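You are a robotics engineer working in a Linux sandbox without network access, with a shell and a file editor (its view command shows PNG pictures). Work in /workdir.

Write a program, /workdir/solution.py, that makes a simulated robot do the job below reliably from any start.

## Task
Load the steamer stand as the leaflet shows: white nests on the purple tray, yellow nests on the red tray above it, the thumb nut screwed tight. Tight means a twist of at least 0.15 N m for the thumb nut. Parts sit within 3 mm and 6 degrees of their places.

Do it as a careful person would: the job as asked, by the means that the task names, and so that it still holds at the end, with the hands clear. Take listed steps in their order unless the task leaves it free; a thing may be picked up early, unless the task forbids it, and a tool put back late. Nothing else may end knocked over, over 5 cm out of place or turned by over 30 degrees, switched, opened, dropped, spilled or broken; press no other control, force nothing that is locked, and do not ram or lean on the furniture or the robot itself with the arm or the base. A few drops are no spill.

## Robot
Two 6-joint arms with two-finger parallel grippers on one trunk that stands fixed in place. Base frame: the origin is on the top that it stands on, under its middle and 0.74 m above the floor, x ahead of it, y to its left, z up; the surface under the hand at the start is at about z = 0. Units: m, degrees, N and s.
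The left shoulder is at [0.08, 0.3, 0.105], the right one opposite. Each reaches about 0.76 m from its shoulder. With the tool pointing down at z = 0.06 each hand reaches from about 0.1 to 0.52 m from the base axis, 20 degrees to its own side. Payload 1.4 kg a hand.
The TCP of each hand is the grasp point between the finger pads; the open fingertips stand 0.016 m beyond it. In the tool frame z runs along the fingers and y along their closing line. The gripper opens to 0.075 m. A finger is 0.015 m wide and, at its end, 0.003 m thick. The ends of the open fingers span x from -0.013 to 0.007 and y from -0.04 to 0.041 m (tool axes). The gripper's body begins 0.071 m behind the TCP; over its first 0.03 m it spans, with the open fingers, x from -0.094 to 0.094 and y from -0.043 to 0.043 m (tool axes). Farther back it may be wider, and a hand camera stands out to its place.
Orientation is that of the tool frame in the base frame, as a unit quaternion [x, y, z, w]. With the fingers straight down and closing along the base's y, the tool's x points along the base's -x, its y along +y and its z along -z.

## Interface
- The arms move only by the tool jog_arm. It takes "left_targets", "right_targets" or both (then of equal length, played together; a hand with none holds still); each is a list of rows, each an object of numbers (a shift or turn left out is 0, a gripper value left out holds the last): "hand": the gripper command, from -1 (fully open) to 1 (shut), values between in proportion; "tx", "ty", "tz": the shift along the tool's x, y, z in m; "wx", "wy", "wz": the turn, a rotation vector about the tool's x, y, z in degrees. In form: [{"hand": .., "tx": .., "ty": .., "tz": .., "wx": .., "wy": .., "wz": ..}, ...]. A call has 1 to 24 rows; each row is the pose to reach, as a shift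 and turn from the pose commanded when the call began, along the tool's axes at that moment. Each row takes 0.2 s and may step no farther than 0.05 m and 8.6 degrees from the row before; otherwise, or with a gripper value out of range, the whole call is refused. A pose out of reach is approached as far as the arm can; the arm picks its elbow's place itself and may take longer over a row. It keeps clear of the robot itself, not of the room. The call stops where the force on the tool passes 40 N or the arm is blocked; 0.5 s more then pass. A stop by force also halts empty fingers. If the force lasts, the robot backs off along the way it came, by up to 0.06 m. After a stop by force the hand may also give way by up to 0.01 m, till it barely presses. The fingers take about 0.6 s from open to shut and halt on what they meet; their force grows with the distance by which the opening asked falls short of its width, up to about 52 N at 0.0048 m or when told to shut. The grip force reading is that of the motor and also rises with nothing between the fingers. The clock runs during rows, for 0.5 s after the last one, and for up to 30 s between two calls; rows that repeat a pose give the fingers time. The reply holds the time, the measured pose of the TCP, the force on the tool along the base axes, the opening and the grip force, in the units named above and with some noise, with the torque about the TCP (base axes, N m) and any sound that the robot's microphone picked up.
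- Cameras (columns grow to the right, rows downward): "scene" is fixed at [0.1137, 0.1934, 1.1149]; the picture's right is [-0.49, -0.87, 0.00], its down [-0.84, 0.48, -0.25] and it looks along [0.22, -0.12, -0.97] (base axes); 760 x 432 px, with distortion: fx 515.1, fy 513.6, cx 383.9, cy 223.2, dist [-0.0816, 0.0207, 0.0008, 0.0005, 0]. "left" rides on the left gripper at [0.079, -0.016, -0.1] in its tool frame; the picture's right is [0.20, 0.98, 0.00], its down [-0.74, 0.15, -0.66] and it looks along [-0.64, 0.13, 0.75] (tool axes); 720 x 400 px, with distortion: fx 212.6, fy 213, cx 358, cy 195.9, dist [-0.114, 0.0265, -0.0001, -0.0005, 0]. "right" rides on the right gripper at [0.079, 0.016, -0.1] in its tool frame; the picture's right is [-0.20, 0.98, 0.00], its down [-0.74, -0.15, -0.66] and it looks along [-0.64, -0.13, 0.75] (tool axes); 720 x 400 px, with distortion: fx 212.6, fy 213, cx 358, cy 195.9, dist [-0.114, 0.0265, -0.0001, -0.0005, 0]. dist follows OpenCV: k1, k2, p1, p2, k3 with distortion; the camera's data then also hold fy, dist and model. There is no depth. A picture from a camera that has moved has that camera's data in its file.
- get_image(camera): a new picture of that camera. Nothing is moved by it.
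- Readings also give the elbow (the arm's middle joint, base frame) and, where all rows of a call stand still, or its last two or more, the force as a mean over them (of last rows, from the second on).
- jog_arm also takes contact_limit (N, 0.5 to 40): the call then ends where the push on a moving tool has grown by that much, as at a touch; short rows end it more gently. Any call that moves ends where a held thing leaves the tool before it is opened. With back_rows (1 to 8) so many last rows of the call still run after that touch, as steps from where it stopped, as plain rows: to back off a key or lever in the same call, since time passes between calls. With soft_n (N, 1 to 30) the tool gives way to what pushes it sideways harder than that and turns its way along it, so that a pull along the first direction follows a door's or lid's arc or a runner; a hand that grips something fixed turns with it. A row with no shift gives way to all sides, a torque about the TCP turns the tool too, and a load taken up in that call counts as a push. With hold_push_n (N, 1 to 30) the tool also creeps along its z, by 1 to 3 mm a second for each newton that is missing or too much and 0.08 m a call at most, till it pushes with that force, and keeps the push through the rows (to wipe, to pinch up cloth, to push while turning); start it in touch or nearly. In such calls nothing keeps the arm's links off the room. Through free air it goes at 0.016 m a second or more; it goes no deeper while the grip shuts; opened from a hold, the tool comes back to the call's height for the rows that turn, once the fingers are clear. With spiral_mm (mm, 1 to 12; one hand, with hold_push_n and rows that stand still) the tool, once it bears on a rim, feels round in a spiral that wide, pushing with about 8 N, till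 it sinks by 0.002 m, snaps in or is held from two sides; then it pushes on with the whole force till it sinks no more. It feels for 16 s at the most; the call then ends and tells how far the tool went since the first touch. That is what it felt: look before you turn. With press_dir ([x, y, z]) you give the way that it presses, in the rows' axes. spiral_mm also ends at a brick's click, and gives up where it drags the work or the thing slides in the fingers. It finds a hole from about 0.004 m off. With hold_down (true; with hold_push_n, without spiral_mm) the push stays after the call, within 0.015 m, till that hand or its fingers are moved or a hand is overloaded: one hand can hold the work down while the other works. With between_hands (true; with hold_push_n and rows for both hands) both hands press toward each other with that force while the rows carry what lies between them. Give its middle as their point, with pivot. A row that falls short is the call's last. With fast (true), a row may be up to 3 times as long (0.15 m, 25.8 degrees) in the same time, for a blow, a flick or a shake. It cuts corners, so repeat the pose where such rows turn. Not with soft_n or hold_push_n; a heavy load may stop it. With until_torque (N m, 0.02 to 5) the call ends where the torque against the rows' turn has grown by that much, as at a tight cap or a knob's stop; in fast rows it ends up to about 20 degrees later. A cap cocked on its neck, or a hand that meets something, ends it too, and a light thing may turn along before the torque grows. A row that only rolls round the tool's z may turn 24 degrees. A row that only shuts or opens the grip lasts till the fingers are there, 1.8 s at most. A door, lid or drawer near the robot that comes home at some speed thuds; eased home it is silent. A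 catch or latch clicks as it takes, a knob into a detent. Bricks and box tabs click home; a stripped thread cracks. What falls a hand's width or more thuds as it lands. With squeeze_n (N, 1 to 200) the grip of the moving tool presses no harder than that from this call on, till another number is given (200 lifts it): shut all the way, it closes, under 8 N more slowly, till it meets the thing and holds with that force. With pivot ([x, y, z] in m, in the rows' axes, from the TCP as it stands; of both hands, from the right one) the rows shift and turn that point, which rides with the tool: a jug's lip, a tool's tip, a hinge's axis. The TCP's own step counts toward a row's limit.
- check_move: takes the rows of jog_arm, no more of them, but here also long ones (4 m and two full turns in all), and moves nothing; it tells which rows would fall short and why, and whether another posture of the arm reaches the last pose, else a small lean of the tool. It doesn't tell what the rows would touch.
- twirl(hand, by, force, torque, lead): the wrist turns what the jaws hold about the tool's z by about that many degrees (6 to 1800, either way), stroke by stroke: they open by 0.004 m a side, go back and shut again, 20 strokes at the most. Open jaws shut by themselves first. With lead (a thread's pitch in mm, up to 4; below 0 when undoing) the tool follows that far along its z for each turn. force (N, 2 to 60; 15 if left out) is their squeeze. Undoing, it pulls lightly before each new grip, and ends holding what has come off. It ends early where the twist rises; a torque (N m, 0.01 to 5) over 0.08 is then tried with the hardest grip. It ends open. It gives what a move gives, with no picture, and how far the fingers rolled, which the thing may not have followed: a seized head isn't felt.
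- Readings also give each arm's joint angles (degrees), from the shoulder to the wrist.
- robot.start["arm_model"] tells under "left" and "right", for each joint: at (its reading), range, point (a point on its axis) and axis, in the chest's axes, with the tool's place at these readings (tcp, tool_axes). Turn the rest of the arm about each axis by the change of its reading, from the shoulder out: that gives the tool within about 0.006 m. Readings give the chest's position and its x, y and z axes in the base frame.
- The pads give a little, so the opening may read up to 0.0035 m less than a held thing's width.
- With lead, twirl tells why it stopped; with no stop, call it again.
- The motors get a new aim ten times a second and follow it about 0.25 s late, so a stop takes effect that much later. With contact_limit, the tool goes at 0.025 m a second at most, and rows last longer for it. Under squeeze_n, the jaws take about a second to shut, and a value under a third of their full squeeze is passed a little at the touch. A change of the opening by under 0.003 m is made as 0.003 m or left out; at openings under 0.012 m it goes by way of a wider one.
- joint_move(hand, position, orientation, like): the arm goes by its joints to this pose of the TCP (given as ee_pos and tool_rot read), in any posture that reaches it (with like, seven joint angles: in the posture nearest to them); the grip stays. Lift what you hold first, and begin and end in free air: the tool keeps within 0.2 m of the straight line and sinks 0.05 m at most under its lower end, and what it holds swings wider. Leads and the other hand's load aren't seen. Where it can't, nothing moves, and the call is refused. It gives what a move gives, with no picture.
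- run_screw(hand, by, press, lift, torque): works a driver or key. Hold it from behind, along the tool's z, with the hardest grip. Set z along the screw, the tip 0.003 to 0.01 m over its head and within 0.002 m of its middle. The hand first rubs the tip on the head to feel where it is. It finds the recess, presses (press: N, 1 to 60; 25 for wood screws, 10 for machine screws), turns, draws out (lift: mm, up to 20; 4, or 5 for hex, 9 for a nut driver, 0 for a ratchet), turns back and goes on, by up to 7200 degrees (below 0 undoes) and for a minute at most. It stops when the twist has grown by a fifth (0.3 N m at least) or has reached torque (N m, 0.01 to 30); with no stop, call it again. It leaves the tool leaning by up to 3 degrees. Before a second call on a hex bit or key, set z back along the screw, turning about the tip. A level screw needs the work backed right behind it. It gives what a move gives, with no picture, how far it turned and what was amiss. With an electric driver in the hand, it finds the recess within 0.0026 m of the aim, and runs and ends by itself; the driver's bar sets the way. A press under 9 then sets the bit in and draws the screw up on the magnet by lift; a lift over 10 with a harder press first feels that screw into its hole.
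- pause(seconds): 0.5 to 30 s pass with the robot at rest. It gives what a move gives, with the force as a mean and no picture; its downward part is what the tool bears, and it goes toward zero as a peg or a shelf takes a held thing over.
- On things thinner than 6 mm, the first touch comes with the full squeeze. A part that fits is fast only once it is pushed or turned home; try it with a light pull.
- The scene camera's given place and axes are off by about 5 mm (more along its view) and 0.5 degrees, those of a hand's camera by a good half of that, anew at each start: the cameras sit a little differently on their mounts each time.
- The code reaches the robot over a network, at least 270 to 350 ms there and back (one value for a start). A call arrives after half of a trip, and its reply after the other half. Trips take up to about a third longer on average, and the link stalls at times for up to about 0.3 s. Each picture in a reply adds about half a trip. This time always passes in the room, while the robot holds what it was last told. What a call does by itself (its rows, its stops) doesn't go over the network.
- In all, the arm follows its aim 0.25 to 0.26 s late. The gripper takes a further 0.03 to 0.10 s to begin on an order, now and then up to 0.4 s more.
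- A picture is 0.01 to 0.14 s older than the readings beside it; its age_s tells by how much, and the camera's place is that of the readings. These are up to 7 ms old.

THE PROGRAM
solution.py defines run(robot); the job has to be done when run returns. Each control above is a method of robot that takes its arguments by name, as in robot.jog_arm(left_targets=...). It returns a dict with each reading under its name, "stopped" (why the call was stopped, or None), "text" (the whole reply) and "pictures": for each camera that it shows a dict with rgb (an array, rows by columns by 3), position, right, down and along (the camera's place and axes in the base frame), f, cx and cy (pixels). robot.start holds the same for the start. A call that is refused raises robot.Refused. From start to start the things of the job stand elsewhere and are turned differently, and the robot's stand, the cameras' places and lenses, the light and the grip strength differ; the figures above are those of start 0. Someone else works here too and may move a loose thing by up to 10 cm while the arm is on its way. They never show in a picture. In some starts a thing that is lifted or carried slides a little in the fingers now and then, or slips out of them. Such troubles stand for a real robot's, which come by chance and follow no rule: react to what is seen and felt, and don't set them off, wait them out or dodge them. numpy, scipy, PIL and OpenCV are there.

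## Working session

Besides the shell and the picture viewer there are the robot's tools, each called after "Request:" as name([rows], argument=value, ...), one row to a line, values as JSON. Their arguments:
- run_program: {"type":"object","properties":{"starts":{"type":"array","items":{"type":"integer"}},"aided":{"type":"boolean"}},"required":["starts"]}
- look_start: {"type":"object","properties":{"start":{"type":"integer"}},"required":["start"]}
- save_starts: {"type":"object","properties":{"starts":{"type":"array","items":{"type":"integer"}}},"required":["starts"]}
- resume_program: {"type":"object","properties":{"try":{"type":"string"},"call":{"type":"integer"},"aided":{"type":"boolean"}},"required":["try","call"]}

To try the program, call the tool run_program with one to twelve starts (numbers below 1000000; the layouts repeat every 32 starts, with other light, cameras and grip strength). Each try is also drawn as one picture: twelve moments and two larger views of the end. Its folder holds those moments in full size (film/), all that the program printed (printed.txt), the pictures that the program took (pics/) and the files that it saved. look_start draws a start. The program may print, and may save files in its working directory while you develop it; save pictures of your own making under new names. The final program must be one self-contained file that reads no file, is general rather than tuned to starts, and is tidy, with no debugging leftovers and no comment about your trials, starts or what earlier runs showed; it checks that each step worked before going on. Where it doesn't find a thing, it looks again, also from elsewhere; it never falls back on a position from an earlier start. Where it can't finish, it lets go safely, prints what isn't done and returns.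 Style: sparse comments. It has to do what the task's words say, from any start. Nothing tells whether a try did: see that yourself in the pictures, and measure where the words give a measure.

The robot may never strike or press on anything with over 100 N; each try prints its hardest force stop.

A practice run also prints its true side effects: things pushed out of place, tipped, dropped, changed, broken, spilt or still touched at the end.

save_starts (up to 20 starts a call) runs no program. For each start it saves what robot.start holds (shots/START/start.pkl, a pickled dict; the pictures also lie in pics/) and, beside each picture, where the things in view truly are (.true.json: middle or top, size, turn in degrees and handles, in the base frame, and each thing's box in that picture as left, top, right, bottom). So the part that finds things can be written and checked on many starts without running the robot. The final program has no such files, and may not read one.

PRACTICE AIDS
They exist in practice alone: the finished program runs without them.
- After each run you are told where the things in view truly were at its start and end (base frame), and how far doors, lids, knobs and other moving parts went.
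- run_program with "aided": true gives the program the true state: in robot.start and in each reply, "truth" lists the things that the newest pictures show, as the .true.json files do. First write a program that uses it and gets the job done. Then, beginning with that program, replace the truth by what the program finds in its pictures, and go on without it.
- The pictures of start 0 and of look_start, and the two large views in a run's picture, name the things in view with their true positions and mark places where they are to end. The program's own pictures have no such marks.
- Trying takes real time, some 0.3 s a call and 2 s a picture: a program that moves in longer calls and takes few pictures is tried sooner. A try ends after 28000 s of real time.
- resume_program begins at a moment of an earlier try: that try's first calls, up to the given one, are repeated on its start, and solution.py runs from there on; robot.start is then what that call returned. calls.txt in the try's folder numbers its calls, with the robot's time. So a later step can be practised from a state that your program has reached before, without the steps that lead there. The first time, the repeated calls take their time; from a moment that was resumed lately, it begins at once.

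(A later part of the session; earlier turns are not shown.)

```bash
cd /workdir && cat src/a_geo.py src/b_arm.py
```

```text
"""Load the steamer stand: purple tray, white nests, red tray, yellow nests, thumb nut.

The arms' readings are only roughly true, so the program keeps a model of their errors and
fits it, together with the places of the parts, to everything that the cameras measure.
"""
import itertools

import cv2
import numpy as np
from scipy.optimize import linear_sum_assignment
from scipy.spatial.transform import Rotation

DEG = np.pi / 180
UP = np.array([0., 0., 1.])

# Sizes of the parts, in m. Each part's frame lies in the middle of its underside.
TRAY_R, TRAY_H, RIM_Z, FLOOR_R, FLOOR_Z, HUB_R = .098, .05, .0135, .094, .005, .0135
POCKET_AT, RING_IN, RING_OUT, RING_Z = .058, .029, .0338, .0088
DISC_R, DISC_Z, POST_HALF, POST_Z, STUD_R, STUD_Z = .08, .032, .006, .1245, .004, .148
NEST_R, NEST_H = .028, .018
NUT_R, NUT_H, THREAD_Z = .017, .024, .139
WIDE_OPEN = .075
NAMES = {'stand': 'stand', 'purple': 'purple tray', 'white': 'white nest', 'red': 'red tray',
         'yellow': 'yellow nest', 'nut': 'thumb nut'}


class Trouble(Exception):
    """A step did not work; it may be tried again."""


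class OutOfReach(Trouble):
    """An arm cannot get to a pose."""


class Resisted(Trouble):
    """A turn has met the torque at which it was to end."""


# ---------------------------------------------------------------- geometry

def norm(v):
    return np.linalg.norm(v, axis=-1)


def unit(v):
    return v / (norm(v)[..., None] + 1e-12)


def vec(*parts):
    return np.stack(np.broadcast_arrays(*parts), -1).astype(float)


def polar(angle):
    return vec(np.cos(angle), np.sin(angle), 0)


def wrap(angle, period=2 * np.pi):
    return (angle + period / 2) % period - period / 2


def motion(shift, turn=(0., 0., 0.)):
    """4 x 4 poses from shifts and rotation vectors."""
    shift, turn = np.broadcast_arrays(np.asarray(shift, float), np.asarray(turn, float))
    T = np.tile(np.eye(4), shift.shape[:-1] + (1, 1))
    T[..., :3, :3] = Rotation.from_rotvec(turn.reshape(-1, 3).copy()).as_matrix().reshape(shift.shape + (3,))
    T[..., :3, 3] = shift
    return T


def twist(T):
    """Shift and rotation vector of poses that turn by well under half a turn."""
    sine = vec(T[..., 2, 1] - T[..., 1, 2], T[..., 0, 2] - T[..., 2, 0], T[..., 1, 0] - T[..., 0, 1]) / 2
    angle = np.arctan2(norm(sine), (T[..., 0, 0] + T[..., 1, 1] + T[..., 2, 2] - 1) / 2)
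    return np.concatenate([T[..., :3, 3], unit(sine) * angle[..., None]], -1)


def inverse(T):
    out = T.copy()
    out[..., :3, :3] = np.swapaxes(T[..., :3, :3], -1, -2)
    out[..., :3, 3:] = -out[..., :3, :3] @ T[..., :3, 3:]
    return out


def apply(T, points):
    return points @ np.swapaxes(T[..., :3, :3], -1, -2) + (T[..., None, :3, 3] if T.ndim > 2 else T[:3, 3])


def from_axes(place, axes):
    return motion(place, Rotation.from_matrix(np.array(axes, float).T).as_rotvec())


def upright(place, yaw=0.):
    return motion(place, vec(0, 0, yaw))


def yaw_of(T):
    return np.arctan2(T[..., 1, 0], T[..., 0, 0])


def heading_of(tool):
    return np.arctan2(-tool[..., 0, 1], tool[..., 1, 1])


def bearing_of(v):
    return np.arctan2(v[..., 1], v[..., 0])


def lean_of(T):
    return np.arccos(np.clip(T[..., 2, 2], -1, 1))


def tool_pose(place, heading, tilt):
    """Fingers down, tilted toward `heading` about their level closing line; the camera trails."""
    return upright(place, heading) @ motion(np.zeros(3), vec(0, np.pi - np.asarray(tilt), 0))


def raised(T, height):
    return motion(vec(0, 0, height)) @ T


def distance_to(points, a, b):
    share = (((points - a) * (b - a)).sum(-1) / norm(b - a) ** 2).clip(0, 1)
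    return norm(points - a - share[..., None] * (b - a))


def gap_to(centres, radii, cylinder):
    x, y, radius, bottom, top = cylinder
    side = np.hypot(centres[..., 0] - x, centres[..., 1] - y) - radius
    over = np.maximum(centres[..., 2] - top, bottom - centres[..., 2])
    return np.hypot(side.clip(0), over.clip(0)) + np.maximum(side, over).clip(None, 0) - radii


def grid(*axes):
    return [a.ravel() for a in np.meshgrid(*axes, indexing='ij')]


# ---------------------------------------------------------------- arms

JOINTS = [0, 1, 3, 4, 5, 6]
# Spread of an arm's errors: joint offsets, sag of four joints, base pose, camera mount.
ARM_SPREAD = np.r_[[2.5 * DEG] * 6, .015, .015, .15, .15, [.007] * 3, [.8 * DEG] * 3, [.003] * 3, [.3 * DEG] * 3]
SCENE_SPREAD = np.r_[.005, .005, .012, [.5 * DEG] * 3]
# How far friction makes each joint trail its aim, more per kg m that it bears, and how far a tray weighs it down.
LAG, LAG_GROWTH = np.array([.5, .38, .95, .38, .68, .65]) * DEG, np.array([0, .8, 0, 3.9, 17, 0]) * DEG
DROOP, TRAY_DROOP = np.array([0, .12, .08, .1, 0, 0]) * DEG, np.array([0, .2, .15, .4, 0, 0]) * DEG


def hand_spheres(width, side):
    """Spheres (x, y, z, radius) that fill the hand, in the tool frame."""
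    out = []
    for z in (.014, .009, .003, -.004, -.012, -.021, -.031, -.042, -.053):
        r = np.interp(z, [-.05, -.03, .016], [.012, .007, .0015])
        back = np.interp(z, [-.061, -.05, -.034, -.014, .016], [-.094, -.065, -.045, -.024, -.006])
        for x in np.linspace(back + r, .006 - r, 2 + int((.006 - back - 2 * r) / max(.007, 1.3 * r))):
            out += [(x, s * (width / 2 + r), z, r) for s in (-1, 1)]
    half = max(.032, width / 2 + .016)
    out += [(x, y, -.075, .013) for x in np.linspace(-.082, -.005, 6) for y in np.linspace(-half, half, 7)]
    out += [(-.044, 0, z, .033) for z in (-.1, -.125, -.15, -.175)] + [(-.08, 0, -.1, .018)]
    out += [(x, -.013 * side, -.105, .007) for x in np.linspace(-.01, .055, 7)]
    return np.array(out + [(.079, -.016 * side, -.1, .016), (.085, -.017 * side, -.114, .021)])


class Arm:
    """One arm: kinematics with and without its errors, and moves that allow for joint friction."""

    def __init__(self, robot, name):
        start, model = robot.start, robot.start['arm_model'][name]
        self.robot, self.name, self.side = robot, name, 1 if name == 'left' else -1
        self.at = np.array(model['at'])[JOINTS] * DEG
        self.low, self.high = np.array(model['range'])[JOINTS].T * DEG
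        self.points = np.array(model['point'])[JOINTS] + start['chest position']
        self.axes = unit(np.array(model['axis'])[JOINTS])
        self.screws = np.zeros((6, 4, 4))
        self.screws[:, :3, :3] = np.cross(np.eye(3), self.axes[:, None])
        self.screws[:, :3, 3] = np.cross(self.points, self.axes)
        self.flange = from_axes(np.add(model['tcp'], start['chest position']), model['tool_axes'])
        self.mount = inverse(self.flange) @ camera_pose(start['pictures'][name])
        self.base = self.points[0] * [1, 1, 0]
        self.errors = np.zeros(len(ARM_SPREAD))
        self.drag = np.zeros((2, 6))
        self.q, self.aim, self.adrift = self.at.copy(), self.at.copy(), True
        self.width, self.reply, self.load, self.hold = start[name + '_width'], start, None, None

    def burden(self, q):
        """The arm's weight as a torque on each joint, in kg m."""
        at, along = self.joints(self.links(q))
        masses = np.stack([at[..., 1:3, :].mean(-2), at[..., 2:4, :].mean(-2), at[..., 4, :], at[..., 5, :]], -2)
        levers = masses[..., None, :, :] - at[..., None, :]
        borne = np.triu(np.ones((6, 4)), -1) * [1.5, 1, .9, .7]
        return (np.cross((levers * borne[..., None]).sum(-2), -UP) * along).sum(-1)

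    def links(self, q, errors=None):
        if errors is not None:
            q = q + errors[..., :6] + self.burden(q) * (errors[..., 6:10] @ np.eye(4, 6, 1))
            T = motion(self.points[0] + errors[..., 10:13], errors[..., 13:16]) @ motion(-self.points[0])
        else:
            T = np.eye(4)
        out = []
        for i, screw in enumerate(self.screws):
            angle = (q[..., i] - self.at[i])[..., None, None]
            T = T @ (np.eye(4) + np.sin(angle) * screw + (1 - np.cos(angle)) * (screw @ screw))
            out.append(T)
        return np.stack(out, -3)

    def joints(self, links):
        turn = links[..., :3, :3]
        return (turn @ self.points[..., None])[..., 0] + links[..., :3, 3], (turn @ self.axes[..., None])[..., 0]

    def read_pose(self, q):
        return self.links(q)[..., 5, :, :] @ self.flange

    def tool(self, q=None):
        return self.links(self.q if q is None else q, self.errors)[..., 5, :, :] @ self.flange

    def eye(self, q, errors=None):
        errors = self.errors if errors is None else errors
        return self.links(q, errors)[..., 5, :, :] @ self.flange @ self.lens(errors)

    def lens(self, errors=None):
        errors = self.errors if errors is None else errors
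        return motion(errors[..., 16:19]) @ self.mount @ motion(np.zeros(3), errors[..., 19:])

    def jacobian(self, links, point):
        at, along = self.joints(links)
        return np.swapaxes(np.concatenate([np.cross(along, point[..., None, :] - at), along], -1), -1, -2)

    def solve(self, goal, q=None, true=True, margin=3 * DEG):
        """Joint readings at which the tool is at `goal`, and whether there are any."""
        low, high = self.low + margin, self.high - margin
        low[2] += 3 * margin
        if q is None:
            bearing = bearing_of(goal[..., :3, 3] - self.base)
            roll = wrap(heading_of(goal) - bearing)
            q = vec(bearing * np.sign(self.axes[0, 2]), .3, 1.4, 1, np.pi / 2, roll * np.sign(self.axes[5, 2]))
        q = np.clip(np.broadcast_to(q, goal.shape[:-2] + (6,)), low, high)
        for _ in range(16):
            links = self.links(q, self.errors if true else None)
            T = links[..., 5, :, :] @ self.flange
            miss = np.concatenate([(goal - T)[..., :3, 3], twist(goal @ inverse(T))[..., 3:]], -1)
            if np.abs(miss).max() < 1e-5:
                break
            J = self.jacobian(links, T[..., :3, 3])
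            Jt = np.swapaxes(J, -1, -2)
            step = np.linalg.solve(Jt @ J + 1e-4 * np.eye(6), Jt @ miss[..., None])[..., 0]
            q = np.clip(q + step / np.maximum(1, np.abs(step).max(-1, keepdims=True) / .5), low, high)
        return q, np.abs(miss).max(-1) < 5e-4

    def hand(self, width=None, load=None):
        hand = hand_spheres(self.width if width is None else width, self.side)
        return hand if load is None else np.vstack([load, hand])

    def own_gap(self, q, hand, errors=None):
        """Least gap between these spheres of the hand and the arm's own foot, shoulder and links."""
        links = self.links(q, errors)
        at, _ = self.joints(links)
        centres, radii = apply(links[..., 5, :, :] @ self.flange, hand[:, :3]), hand[:, 3]
        foot = norm((np.abs(centres - self.base) - [.052, .052, .055]).clip(0)) - radii
        turret = gap_to(centres, radii, (*self.base[:2], .052, 0, .137))
        shoulder, elbow, wrist = (at[..., i:i + 1, :] for i in (1, 2, 3))
        front, bend = shoulder + .018 * unit((shoulder - self.base) * [1, 1, 0]), .66 * shoulder + .34 * elbow
        upper = np.minimum(distance_to(centres, front, bend), distance_to(centres, bend, elbow)) - radii - .032
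        fore = distance_to(centres[..., -1:, :], elbow, wrist) - .06
        return np.minimum(np.minimum(foot, turret), np.minimum(upper, fore)).min(-1)

    def spheres(self, q, width=None, load=None):
        """Centres and radii of spheres round the hand, its load and the arm."""
        links = self.links(q, self.errors)
        hand = self.hand(width, load)
        at, _ = self.joints(links)
        share = np.linspace(0, 1, 7)[:, None]
        limbs = [at[..., i:i + 1, :] * (1 - share) + at[..., i + 1:i + 2, :] * share for i in (2, 1)]
        centres = [apply(links[..., 5, :, :] @ self.flange, hand[:, :3]), at[..., 4:5, :]] + limbs
        return np.concatenate(centres, -2), np.r_[hand[:, 3], [.04] * 15]

    def call(self, control, **arguments):
        try:
            reply = self.reply = getattr(self.robot, control)(**arguments)
        except self.robot.Refused as refusal:
            raise Trouble(f'the {self.name} arm refused: {refusal}') from None
        read = motion(reply[self.name + '_ee_pos'], Rotation.from_quat(reply[self.name + '_tool_rot']).as_rotvec())
        self.q = self.solve(read, np.array(reply[self.name + '_joint angles'])[JOINTS] * DEG, False, -DEG)[0]
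        self.width = reply[self.name + '_width']
        return reply

    def find_aim(self):
        """Rows count from the commanded pose, which only a joint move sets outright."""
        self.aim = np.clip(self.q, self.low + DEG, self.high - DEG)
        T = self.read_pose(self.aim)
        self.call('joint_move', hand=self.name, position=T[:3, 3].tolist(),
                  orientation=Rotation.from_matrix(T[:3, :3]).as_quat().tolist())
        self.adrift = False

    def send(self, aims, width=None, **options):
        chain = np.vstack([self.aim, np.clip(aims, self.low + .3 * DEG, self.high - .3 * DEG)])
        counts = 1 + (self.lengths(chain) / .049).astype(int)
        aims = np.vstack([np.linspace(a, b, n + 1)[1:] for a, b, n in zip(chain, chain[1:], counts)])
        hand = {} if width is None else {'hand': float(np.clip(1 - 2 * width / WIDE_OPEN, -1, 1))}
        for batch in np.split(aims, range(24, len(aims), 24)):
            T = inverse(self.read_pose(self.aim)) @ self.read_pose(batch)
            steps = np.c_[T[:, :3, 3], Rotation.from_matrix(T[:, :3, :3]).as_rotvec(degrees=True)]
            rows = [dict(zip(('tx', 'ty', 'tz', 'wx', 'wy', 'wz'), step.tolist()), **hand) for step in steps]
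            before = self.q.copy()  #D
            reply = self.call('jog_arm', **{self.name + '_targets': rows}, **options)
            DEV['moves'].append((len(DEV['log']), self.name, before, batch, self.q.copy(), self.load and self.load.kind, self.drag.copy(), sys._getframe(1).f_code.co_name))  #D
            self.aim = batch[-1]
            why = reply['stopped'] or next((key for key in reply if 'out of reach' in key), None)
            if why:
                self.aim, self.adrift = self.q.copy(), True
                raise (Resisted if 'torque grew' in why else Trouble)(f'the {self.name} arm stopped: {why}')

    def ahead(self, q, way=0):
        """The aim that keeps the joints going that way (1 or -1) at q; with 0, friction alone holds them."""
        droop = DROOP + TRAY_DROOP * bool(self.load and self.load.is_tray)
        lag = LAG + LAG_GROWTH * np.abs(self.burden(q)) + self.drag.mean(0)
        return q - droop + (self.drag[0] - self.drag[1]) / 2 + way * lag

    def learn_drag(self, goal, way, rate):
        miss = np.clip((goal - self.q) * way, -.4 * DEG, .4 * DEG)
        self.drag = np.clip(self.drag + rate * miss * np.array([way > .9, way < -.9]), -.6 * DEG, .8 * DEG)

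    def follow(self, path, speed, width=None, free=True, **options):
        """Run along closely spaced joint values, at no more than `speed` (m/s, at each of them)."""
        steps = self.lengths(path) + 1e-6
        speed = np.broadcast_to(speed, len(path))
        run = np.r_[0, np.cumsum(steps)]
        bound = np.r_[.02, speed[1:-1], .02] ** 2
        pace = np.sqrt((bound + .6 * np.abs(run - run[:, None])).min(1))
        times = np.r_[0, np.cumsum(2 * steps / (pace[1:] + pace[:-1]))]
        if times[-1] > 4.2 and len(path) > 2:
            half = int(np.clip(np.searchsorted(times, times[-1] / 2), 1, len(path) - 2))
            self.follow(path[:half + 1], speed[:half + 1], width, False, **options)
            return self.follow(path[half:], speed[half:], width, free, **options)
        count = min(21, int(np.ceil(times[-1] / .2)))
        ticks = np.linspace(0, times[-1], count + 1)
        Q = np.stack([np.interp(ticks, times, column) for column in path.T], 1)
        rate = np.diff(Q, axis=0)
        ways = np.clip(np.cumsum(rate[:1], 0) / (.1 * DEG), -1, 1)
        for change in rate[1:]:
            ways = np.vstack([ways, np.clip(ways[-1] + change / (.1 * DEG), -1, 1)])
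        lead = np.vstack([rate[1:], np.zeros(6)]) * [0, 0, 0, 1, 1, 1]
        aims = self.ahead(Q[1:], ways) + lead
        self.send(np.vstack([aims, aims[-1], self.ahead(Q[-1])]), width, **options)
        if free:
            self.learn_drag(Q[-1], ways[-1] * (np.abs(rate[-3:].sum(0)) > .3 * DEG), .2)

    def lengths(self, path):
        T = self.read_pose(path)
        step = twist(inverse(T[..., :-1, :, :]) @ T[..., 1:, :, :])
        joints = np.abs(np.diff(path, axis=-2)).max(-1)
        return np.maximum(norm(step[..., :3]), np.maximum(.36 * norm(step[..., 3:]), .25 * joints))

    def line(self, goal, count=None):
        """Joint values along the straight way from here to a pose."""
        here = self.tool()
        turn = twist(inverse(here) @ goal)[3:]
        share = np.linspace(0, 1, count or 3 + int(norm((goal - here)[:3, 3]) / .004 + norm(turn) / DEG))[:, None]
        T = motion(share * (goal - here)[:3, 3]) @ here @ motion(np.zeros(3), share * turn)
        path, reached = self.solve(T, self.q, margin=.5 * DEG)
        if not reached[2:].all():
            raise OutOfReach(f'the {self.name} arm cannot reach there')
        return path

    def glide(self, goal, speed=.05, width=None, free=True):
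        self.follow(self.line(goal), speed, width, free)

    def nudge(self, change):
        way, goal = np.sign(change), self.q + change
        self.send([self.ahead(goal, way)] * 3 + [self.ahead(goal)])
        self.learn_drag(goal, way, .5)

    def lowered(self, q, point, height):
        """q with the shoulder alone turned until `point` of the tool is at that height."""
        q = q.copy()
        for _ in range(3):
            links = self.links(q, self.errors)
            place = apply(links[5] @ self.flange, point)
            q[1] += (height - place[2]) / self.jacobian(links, place)[2, 1]
        return q

    def glide_shoulder(self, angle):
        """Turn the shoulder alone, slowly, while friction holds the other joints."""
        way = np.sign(angle - self.q[1]) * np.eye(6)[1]
        path = np.linspace(self.q, self.q + way * abs(angle - self.q[1]), 7)[1:]
        self.send([*self.ahead(path, way), self.ahead(path[-1], way), self.ahead(path[-1])])

    def hover(self, goal, lift):
        """Go to where the shoulder alone will lower the tool by `lift` to the goal."""
        q = self.solve(goal, self.q, margin=DEG)[0]
        self.glide(self.tool(self.lowered(q, np.zeros(3), goal[2, 3] + lift)))

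    def settle(self, goal, point, within, hovering=False, tries=6):
        """Bring `point` of the tool to where it is at `goal`, within (across, height, angle).

        The large joints move in jerks, so the wrist takes up what they leave. When hovering, the
        hand stays up, at a spot from which the shoulder alone will lower it to the goal.
        """
        target = apply(goal, point)
        scale = 1 / np.repeat(within, [2, 1, 3])
        for _ in range(tries):
            q = self.lowered(self.q, point, target[2]) if hovering else self.q
            links = self.links(q, self.errors)
            T = links[5] @ self.flange
            miss = np.r_[target - apply(T, point), twist(goal @ inverse(T))[3:]] * scale
            note('   settle', miss)  #D
            if max(norm(miss[:2]), abs(miss[2]), norm(miss[3:])) < 1:
                return
            J = self.jacobian(links, apply(T, point)) * scale[:, None]
            jerk = np.array([.15, 0 if hovering else .15, .25, .1, .1, .1]) * DEG * norm(J.T) + .1
            options = []
            for chosen in map(np.array, itertools.product([False, True], repeat=6)):
                change = np.zeros(6)
                change[chosen] = np.linalg.lstsq(J[:, chosen], miss, rcond=None)[0]
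                options.append((np.sum((miss - J @ change) ** 2) + np.sum(jerk[chosen] ** 2), change))
            change = min(options, key=lambda option: option[0])[1] * [1, not hovering, 1, 1, 1, 1]
            if not change.any():
                return
            self.nudge(change / max(1, np.abs(change).max() / (3 * DEG)))

    def rest(self):
        self.send([self.ahead(self.q)])

    def grip(self, width, squeeze=None):
        self.send([self.aim], width, **({} if squeeze is None else {'squeeze_n': squeeze}))
```

```bash
cd /workdir && cat src/c_see.py src/d_map.py
```

```text
# ---------------------------------------------------------------- pictures

WOOD = np.array([150., 128., 95.])


def camera_pose(picture):
    return from_axes(picture['position'], [picture['right'], picture['down'], picture['along']])


def sample(image, pixels, how=cv2.INTER_LINEAR):
    flat = pixels.reshape(len(pixels), -1, 2).astype(np.float32)
    values = cv2.remap(image, flat[..., 0], flat[..., 1], how, borderMode=cv2.BORDER_REPLICATE)
    return values.reshape(pixels.shape[:-1] + image.shape[2:])


def blur(image, sigma):
    return cv2.GaussianBlur(image, (0, 0), sigma)


def wall(eye, middle, radius, low, high, outward, count, foot=None):
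    """Where a round wall is seen to meet what lies outside (1) or inside (-1) it.

    Gives points, their tangents and the way toward that side.
    """
    out = polar(np.arange(count) * 2 * np.pi / count)
    top = middle + radius * out + high * UP
    bottom = middle + (foot or radius) * out + low * UP
    seen = ((eye - top) * out).sum(1) * outward > -((foot or radius) - radius) * (eye - top)[:, 2] / (high - low)
    return np.where(seen[:, None], bottom, top), np.cross(UP, out), out * outward


def hidden(points, eye, cylinders):
    """Which points lie behind any of the upright cylinders (x, y, radius, bottom, top)."""
    if not len(cylinders):
        return np.zeros(len(points), bool)
    x, y, radius, bottom, top = np.asarray(cylinders, float).T[..., None]
    ray = eye - points
    ends = np.sort([(level - points[:, 2]) / (ray[:, 2] + 1e-9) for level in (bottom, top)], 0).clip(0, 1)
    offset = vec(x, y) - points[:, :2]
    along = np.clip((offset * ray[:, :2]).sum(-1) / (norm(ray[:, :2]) ** 2 + 1e-12), *ends)
    return ((norm(offset - along[..., None] * ray[:, :2]) < radius) & (ends[1] > ends[0])).any(0)


def pockets(tray):
    return apply(tray, POCKET_AT * polar(np.arange(4) * np.pi / 2))


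def tray_edges(eye):
    rings = [wall(eye, middle, radius, FLOOR_Z, RING_Z, side, 40)
             for middle in pockets(np.eye(4)) for radius, side in ((RING_IN, -1), (RING_OUT, 1))]
    points, along, out = (np.vstack(part) for part in zip(*rings))
    level_with_rim = points + (eye - points) * ((RIM_Z - points[:, 2]) / (eye[2] - points[:, 2] + 1e-9))[:, None]
    seen = norm(level_with_rim[:, :2]) < FLOOR_R
    return points[seen], along[seen], out[seen]


def laden_tray_edges(eye):
    """With the rim, for views in which nests hide most of the rings."""
    rim = wall(eye, 0, FLOOR_R - .0005, FLOOR_Z, RIM_Z - .0012, -1, 60)
    return [np.vstack(parts) for parts in zip(tray_edges(eye), rim)]


def outline(radius, low, high, foot=None):
    def edges(eye):
        points, along, out = wall(eye, 0, radius, low, high, 1, 90, foot)
        return points, along, -out
    return edges


def nut_edges(eye):
    cap, stem = outline(.0168, .007, .0228)(eye), outline(.009, 0, .007)(eye)
    angles, heights = grid(bearing_of(eye) + np.array([-1, 1]) * np.arccos(min(1, NUT_R / norm(eye[:2]))),
                           np.linspace(.009, .021, 1 + int(14 * norm(unit(eye)[:2]) ** 2)))
    flanks = NUT_R * polar(angles) + heights[:, None] * UP, 0 * polar(angles) + UP, -polar(angles)
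    free = np.r_[~hidden(cap[0] + .03 * unit(cap[0] - eye), eye, [(0, 0, .009, 0, .007)]), heights > 0,
                 ~hidden(stem[0], eye, [(0, 0, .0175, .006, .0228)]) & (np.arange(90) % 2 == 0)]
    return [np.vstack(parts)[free] for parts in zip(cap, flanks, stem)]


EDGES = {'purple': tray_edges, 'red': tray_edges, 'stand': outline(.0797, DISC_Z - .001, DISC_Z),
         'white': outline(NEST_R, 0, NEST_H, .0272), 'yellow': outline(NEST_R, 0, NEST_H, .0272),
         'nut': nut_edges, 'laden': laden_tray_edges}


# A colour mix in which each kind is brighter than its surround, and how far inside (px) its edge then shows.
# The nut may be brighter or darker: it has two mixes, in which any step counts.
MIXES = {**dict.fromkeys(('purple', 'red', 'laden'), ((1, -1, 0), 0)), 'stand': ((-1, 0, 1.5), .15),
         'white': ((-1, .3, 1.1), 0), 'yellow': ((0, 1, -1.4), .6), 'nut': (((1, 1.5), (0, 0), (0, -1.5)), .5)}


def likeness(rgb, kind):
    """For each pixel, from 0 to 1, how much its colour is that of this kind of part."""
    red, green, blue = np.moveaxis(rgb, -1, 0)

    def over(value, level, soft):
        return np.clip((value - level) / soft + .5, 0, 1)

    if kind in ('purple', 'red'):
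        purple = over(blue - green, .3 * (red - green), 4)
        return over(red, 1.6 * green + 8, 8) * over(blue, green - 8, 4) * (purple if kind == 'purple' else 1 - purple)
    if kind == 'yellow':
        return over(green, 1.9 * blue + 8, 15) * over(green, .5 * red, 10)
    plain = over(green, .76 * red, 8) * over(1.12 * red + 4, green, 6)
    grey = over(blue / (red + 2), .74, .08) * plain
    if kind == 'nut':
        return np.maximum(grey * over(170, red, 50), plain * over(62, red, 20))
    return grey * over(red, 85 if kind == 'white' else 50, 30)


class Fit:
    """A part's pose in a camera's frame, with the equations (lhs @ twist = rhs) that its edges give."""

    def __init__(self, pose, lhs, rhs, found, sought):
        self.pose, self.lhs, self.rhs, self.found, self.sought = pose, lhs, rhs, found, sought

    def good(self, share=.5, least=25):
        return self.found >= max(least, share * self.sought)


class View:
    """A picture, with the best present guess at its camera's pose."""

    def __init__(self, name, picture, q, pose):
        self.name, self.q, self.pose = name, q, pose
        self.rgb = picture['rgb'].astype(np.float32)
        self.focal = np.array([picture['f'], picture.get('fy', picture['f'])])
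        self.middle = np.array([picture['cx'], picture['cy']])
        self.bend = np.array(picture.get('dist', np.zeros(5)), float)
        self.size = np.array(self.rgb.shape[1::-1])
        self.clear = np.ones(self.rgb.shape[:2], np.uint8)

    def project(self, points):
        """Pixels of points given in the camera's frame."""
        flat = points[..., :2] / np.maximum(points[..., 2:], 1e-3)
        x, y = flat[..., 0], flat[..., 1]
        rr = np.minimum(x * x + y * y, 1.6 * norm(self.size / 2 / self.focal) ** 2)
        k1, k2, p1, p2, k3 = self.bend
        skew = vec(2 * p1 * x * y + p2 * (rr + 2 * x * x), p1 * (rr + 2 * y * y) + 2 * p2 * x * y).clip(-.05, .05)
        return ((flat * (1 + rr * (k1 + rr * (k2 + rr * k3)))[..., None] + skew) * self.focal + self.middle).clip(-9999, 9999)

    def pixels(self, points):
        return self.project((points - self.pose[:3, 3]) @ self.pose[:3, :3])

    def shows(self, pixels, border=2):
        inside = ((pixels > border) & (pixels < self.size - 1 - border)).all(-1)
        column, row = np.moveaxis(np.clip(np.round(pixels), 0, self.size - 1).astype(int), -1, 0)
        return inside & (self.clear[row, column] > 0)

    def cover(self, centres, radii):
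        """Mark the part of the picture that these spheres take up."""
        local = apply(inverse(self.pose), centres)
        for point, radius in zip(local, radii):
            if point[2] > radius + .01:
                across = unit(np.cross(point, [1., 0, 0]))
                round_it = polar(np.arange(12) * np.pi / 6)[:, :2] @ np.array([across, np.cross(unit(point), across)])
                cv2.fillConvexPoly(self.clear, self.project(point + radius * round_it).round().astype(np.int32), 0)

    def plan(self, x, y, z):
        """The picture laid on the level plane at z (rows along x), and where it is valid."""
        pixels = self.pixels(vec(x[:, None], y, z))
        return sample(self.rgb, pixels), self.shows(pixels)

    def wood_gains(self):
        rgb, valid = self.plan(np.arange(.1, .55, .005), np.arange(-.55, .55, .005), 0)
        return WOOD / np.median(rgb[valid], 0)

    def edge_shifts(self, image, pixels, tangent, normal, span):
        """How far along each normal the image rises most steeply, and how steeply."""
        offsets = np.arange(-span - 2, span + 2.01, .25)
        strip = pixels[:, None, None] + offsets[:, None, None] * normal[:, None, None]
        profile = sample(image, strip + np.array([-.8, 0, .8])[:, None] * tangent[:, None, None], cv2.INTER_CUBIC)
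        slope = np.gradient(cv2.GaussianBlur(profile.mean(2), (13, 1), 2.2), .25, axis=1)
        if slope.ndim > 2:
            slope = norm(slope)
            slope -= 1.5 * np.percentile(slope, 20)
        peak = 8 + (slope * np.exp(-.25 * (offsets / span) ** 2))[:, 8:-8].argmax(1)
        height = slope[np.arange(len(peak)), peak]
        weight = (slope - .6 * height[:, None]).clip(0) * (np.abs(offsets - offsets[peak, None]) < 2)
        return weight @ offsets / (weight.sum(1) + 1e-9), height

    def snap(self, kind, guess, reach=.024):
        """Shift a guess on its level to where the part's outline lies on the most edges."""
        image = blur(self.rgb @ np.array(MIXES[kind][0], np.float32), 1).reshape(*self.clear.shape, -1)
        points, along, inward = EDGES[kind](apply(inverse(guess), self.pose[:3, 3]))
        normal = self.across(inverse(self.pose) @ guess, points, along, inward)[2]
        shifts = vec(*grid(*[np.linspace(-reach, reach, 33)] * 2), 0)
        pixels = self.pixels(apply(guess, points) + shifts[:, None])
        step = sample(image, pixels + 2 * normal) - sample(image, pixels - 2 * normal)
        rise = norm(step) if step.shape[-1] > 1 else step[..., 0]
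        return motion(shifts[(np.tanh(rise / 20) * self.shows(pixels)).sum(1).argmax()]) @ guess

    def across(self, pose, points, along, inward):
        """Pixels, tangents and inward normals of an outline that has this pose in the camera's frame."""
        pixels = self.project(apply(pose, points))
        tangent, inner = (self.project(apply(pose, points + 1e-4 * way)) - pixels for way in (along, inward))
        normal = unit(tangent)[:, ::-1] * [1, -1]
        return pixels, unit(tangent), normal * np.sign((inner * normal).sum(1))[:, None]

    def fit(self, kind, guess, spread, spans, covers=()):
        """Move a part's outline from `guess` onto its edges in the picture."""
        mix, inset = MIXES[kind]
        image = self.rgb @ np.array(mix, np.float32)
        prior = np.r_[spread, .25] ** -2.
        first = pose = inverse(self.pose) @ guess
        for span in spans:
            points, along, inward = EDGES[kind](inverse(pose)[:3, 3])
            if len(points) < 9:
                return Fit(first, None, None, 0, 0)
            pixels, tangent, normal = self.across(pose, points, along, inward)
            sought = self.shows(pixels + 2 * normal) & self.shows(pixels - 2 * normal)
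            sought &= ~hidden(apply(self.pose @ pose, points), self.pose[:3, 3], covers)
            shift, height = self.edge_shifts(image, pixels + inset * normal, tangent, normal, span)
            use = sought & (height > 2) & (np.abs(shift) < span)
            moved = self.project(apply(pose @ motion(1e-5 * np.eye(6)[:, :3], 1e-5 * np.eye(6)[:, 3:]), points))
            J, shift = np.c_[((moved - pixels) * normal).sum(-1).T / 1e-5, np.ones(len(points))][use], shift[use]
            pull, step = np.r_[twist(inverse(pose) @ first), 0] * prior, np.zeros(7)
            for softness in np.array([2, 1, .5, .3, .3]) * span:
                trust = (1 + ((shift - J @ step) / softness) ** 2) ** -2. / .45 ** 2
                lhs, rhs = J.T * trust @ J, J.T * trust @ shift
                step = np.linalg.solve(lhs + np.diag(prior), rhs + pull)
            pose = pose @ motion(step[:3], step[3:6])
        blend = lhs[:6, 6] / (lhs[6, 6] + prior[6])
        lhs, rhs = lhs[:6, :6] - np.outer(blend, lhs[6, :6]), rhs[:6] - blend * rhs[6]
        return Fit(pose, lhs, rhs - lhs @ step[:6], int((np.abs(shift - J @ step) < .7).sum()), int(sought.sum()))


def disc(radius, step, hole=-1.):
    reach = np.arange(-int(radius / step) - 1, int(radius / step) + 2) * step
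    distance = np.hypot(reach[:, None], reach)
    return (np.clip((radius - distance) / step + .5, 0, 1) * np.clip((distance - hole) / step + .5, 0, 1)).astype(np.float32)


def mean_under(kernel, image, valid):
    """Mean of the valid pixels under the kernel, and the share of them that is valid."""
    valid = valid.astype(np.float32)
    share = cv2.filter2D(valid, -1, kernel / kernel.sum(), borderType=cv2.BORDER_CONSTANT)
    total = cv2.filter2D(image.astype(np.float32) * valid, -1, kernel / kernel.sum(), borderType=cv2.BORDER_CONSTANT)
    return total / np.maximum(share, 1e-3), share


FACES = {'purple': (FLOOR_R, .007), 'red': (FLOOR_R, .007), 'stand': (DISC_R, DISC_Z),
         'white': (NEST_R, .012), 'yellow': (NEST_R, .012), 'nut': (NUT_R, .017)}


def spot(view, kind, near, reach, z=0.):
    """Scores and rough poses of what looks like this kind of part within `reach` of a place."""
    radius, height = FACES[kind]
    step = .002 if reach < .3 or radius < .05 else .004
    x, y = np.array(near)[:2, None] + np.arange(-reach - radius - .03, reach + radius + .03, step)
    rgb, valid = view.plan(x, y, z + height)
    like = likeness(rgb, kind)
    inside, share = mean_under(disc(radius - .002, step), like, valid)
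    gap = .004 + .008 * norm((view.pose[:2, 3] - near[:2])) / view.pose[2, 3]
    other = np.maximum(like, likeness(rgb, 'white')) if kind in ('yellow', 'nut') else like
    outside, seen = mean_under(disc(radius + gap + .012, step, radius + gap), other, valid)
    score = (inside - outside) * np.sqrt(np.minimum(share, 2 * seen).clip(0)) * (share > .35)
    score[np.hypot(x[:, None] - near[0], y - near[1]) > reach] = 0
    found = []
    while len(found) < 12 and score.max() > .2:
        i, j = np.unravel_index(score.argmax(), score.shape)
        found.append((float(score[i, j]), upright([x[i], y[j], z])))
        score[np.hypot(x[:, None] - x[i], y - y[j]) < 1.7 * radius] = 0
    if found and kind in ('purple', 'red'):
        dx, dy, yaw = grid(np.arange(-.016, .017, .002), np.arange(-.016, .017, .002), np.arange(0, 90, 3) * DEG)
        poses = upright(found[0][1][:3, 3] + vec(dx, dy, 0), yaw)
        rings = (pockets(np.eye(4))[:, None] + .0314 * polar(np.arange(16) * np.pi / 8)).reshape(-1, 3)
        pale = rgb[..., 1] / (rgb[..., 0] + 10)
        ridge = (blur(pale, .002 / step) - blur(pale, .007 / step)) * valid
        cells = (apply(poses, rings)[..., 1::-1] - [y[0], x[0]]) / step
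        return [(found[0][0], poses[sample(ridge, cells).mean(1).argmax()])]
    return found


POST_YAWS = np.arange(90) * DEG


def post_votes(view, place):
    """How well the edges of the stand's square post fit each of POST_YAWS."""
    toward = (view.pose[:3, 3] - place) * [1, 1, 0]
    across = np.cross(UP, unit(toward))
    offsets = np.arange(-.014, .0141, .0001)
    pixels = view.pixels(place + np.arange(DISC_Z + .008, POST_Z - .002, .001)[:, None, None] * UP + offsets[:, None] * across)
    rows = view.shows(pixels).all(1)
    if rows.sum() < 30:
        return 0 * POST_YAWS
    strip = cv2.GaussianBlur(sample(np.log(view.rgb + 10), pixels[rows], cv2.INTER_CUBIC), (0, 0), 2, sigmaY=1.5)
    slope = np.gradient(strip, axis=1)
    edge = np.sqrt(norm(slope) + 2 * np.abs(slope[..., 0] - slope[..., 2])).mean(0)
    edge -= blur(edge[None], 15)[0]
    corners = POST_HALF * 2 ** .5 * polar(POST_YAWS[:, None] + (np.arange(4) + .5) * np.pi / 2)
    nearness = corners @ unit(toward)
    sideways = corners @ across / (1 - nearness / norm(toward))
    in_sight = nearness > nearness.min(1, keepdims=True)
    slips = np.arange(-.0025, .0026, .0001)[:, None, None]
    votes = (np.interp(sideways + slips, offsets, edge) * in_sight).sum(-1) - 2 * (slips[..., 0] / .01) ** 2 * edge.std()
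    return votes.max(0) / edge.std()


# ---------------------------------------------------------------- calibration

class Mark:
    """A part during one spell in which it does not move."""

    def __init__(self, pose, height):
        self.pose = self.first = upright(np.r_[pose[:2, 3], height], yaw_of(pose))
        self.sightings = 0


class Survey:
    """Least squares over the errors of both arms and the scene camera and the poses of all marks."""

    MARK_SPREAD = np.array([.05, .05, .0003, .1 * DEG, .1 * DEG, .5])

    def __init__(self, arms, scene):
        self.arms, self.scene, self.scene_errors = arms, scene, np.zeros(6)
        size = len(ARM_SPREAD)
        self.slots = {'left': slice(0, size), 'right': slice(size, 2 * size), 'scene': slice(2 * size, 2 * size + 6)}
        self.spread = np.r_[ARM_SPREAD, ARM_SPREAD, SCENE_SPREAD]
        self.clear()

    def clear(self):
        self.covariance = self.given_marks = np.diag(self.spread ** 2)
        self.marks, self.sightings = [], []
        for name in self.slots:
            self.errors(name)[:] = 0

    def errors(self, name):
        return self.scene_errors if name == 'scene' else self.arms[name].errors

    def eye(self, name, q, errors=None):
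        errors = self.errors(name) if errors is None else errors
        if name == 'scene':
            return self.scene @ motion(errors[..., :3], errors[..., 3:])
        return self.arms[name].eye(q, errors)

    def sensitivity(self, name, q, pose):
        """A world pose in the camera's frame, and how that changes with the camera's errors."""
        errors = self.errors(name)
        varied = errors + 1e-5 * np.eye(len(errors) + 1, len(errors), -1)
        seen = inverse(self.eye(name, q[..., None, :], varied)) @ pose[..., None, :, :]
        return seen[..., 0, :, :], np.swapaxes(twist(inverse(seen[..., :1, :, :]) @ seen[..., 1:, :, :]), -1, -2) / 1e-5

    def doubt(self, name, q, pose):
        """Spread of the pose in which the camera will see a thing that stands at `pose`."""
        J = self.sensitivity(name, q, pose)[1]
        return np.sqrt((J @ self.covariance[self.slots[name], self.slots[name]] * J).sum(-1))

    def novelty(self, name, q, pose):
        """How much a sighting from each of these postures would tell that is not yet known."""
        J = self.sensitivity(name, q, pose)[1] / np.repeat([.0005, .15 * DEG], 3)[:, None]
        slot = self.slots[name]
        return np.linalg.slogdet(np.eye(6) + J @ self.given_marks[slot, slot] @ np.swapaxes(J, -1, -2))[1]

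    def add(self, view, mark, fit, deep=.0003):
        """Take in a measurement; `deep` is how far it may be biased along the line of sight."""
        sight = unit(inverse(fit.pose)[:3, 3])
        noise = np.diag(np.r_[[.0002 ** 2] * 3, [(.08 * DEG) ** 2] * 3])
        noise[:3, :3] += deep ** 2 * np.outer(sight, sight)
        keep = np.linalg.inv(np.eye(6) + fit.lhs @ noise)
        self.sightings.append((view.name, view.q, mark, fit.pose, keep @ fit.lhs, keep @ fit.rhs))
        mark.sightings += 1
        if mark not in self.marks:
            self.marks.append(mark)
        self.solve()
        view.pose = self.eye(view.name, view.q)

    def solve(self):
        count = len(self.spread)
        for turn in range(4):
            errors = np.concatenate([self.errors(name) for name in self.slots])
            lhs = np.zeros((count + 6 * len(self.marks),) * 2)
            lhs[:count, :count] = np.diag(self.spread ** -2.)
            lhs[count:, count:] = np.diag(np.tile(self.MARK_SPREAD ** -2., len(self.marks)))
            pulls = [twist(inverse(mark.pose) @ mark.first) * self.MARK_SPREAD ** -2. for mark in self.marks]
            rhs = np.concatenate([-errors * self.spread ** -2.] + pulls)
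            for name, slot in self.slots.items():
                mine = [s for s in self.sightings if s[0] == name]
                if not mine:
                    continue
                seen, slopes = self.sensitivity(name, np.array([s[1] for s in mine]), np.array([s[2].pose for s in mine]))
                for sighting, pose, slope in zip(mine, seen, slopes):
                    _, _, mark, measured, weight, pull = sighting
                    miss = twist(inverse(measured) @ pose)
                    fresh = turn < 2 and sighting is self.sightings[-1]
                    trust = 1 if fresh else 1 / (1 + max(0, miss @ weight @ miss - 2 * miss @ pull) / 25)
                    columns = np.r_[slot, count + 6 * self.marks.index(mark) + np.arange(6)]
                    J = np.c_[slope, np.eye(6)]
                    lhs[np.ix_(columns, columns)] += trust * J.T @ weight @ J
                    rhs[columns] += trust * J.T @ (pull - weight @ miss)
            step = np.linalg.solve(lhs, rhs)
            for name, slot in self.slots.items():
                self.errors(name)[:] += step[slot]
            for mark, change in zip(self.marks, step[count:].reshape(-1, 6)):
                mark.pose = mark.pose @ motion(change[:3], change[3:])
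        self.covariance = np.linalg.inv(lhs)[:count, :count]
        self.given_marks = np.linalg.inv(lhs[:count, :count])
```

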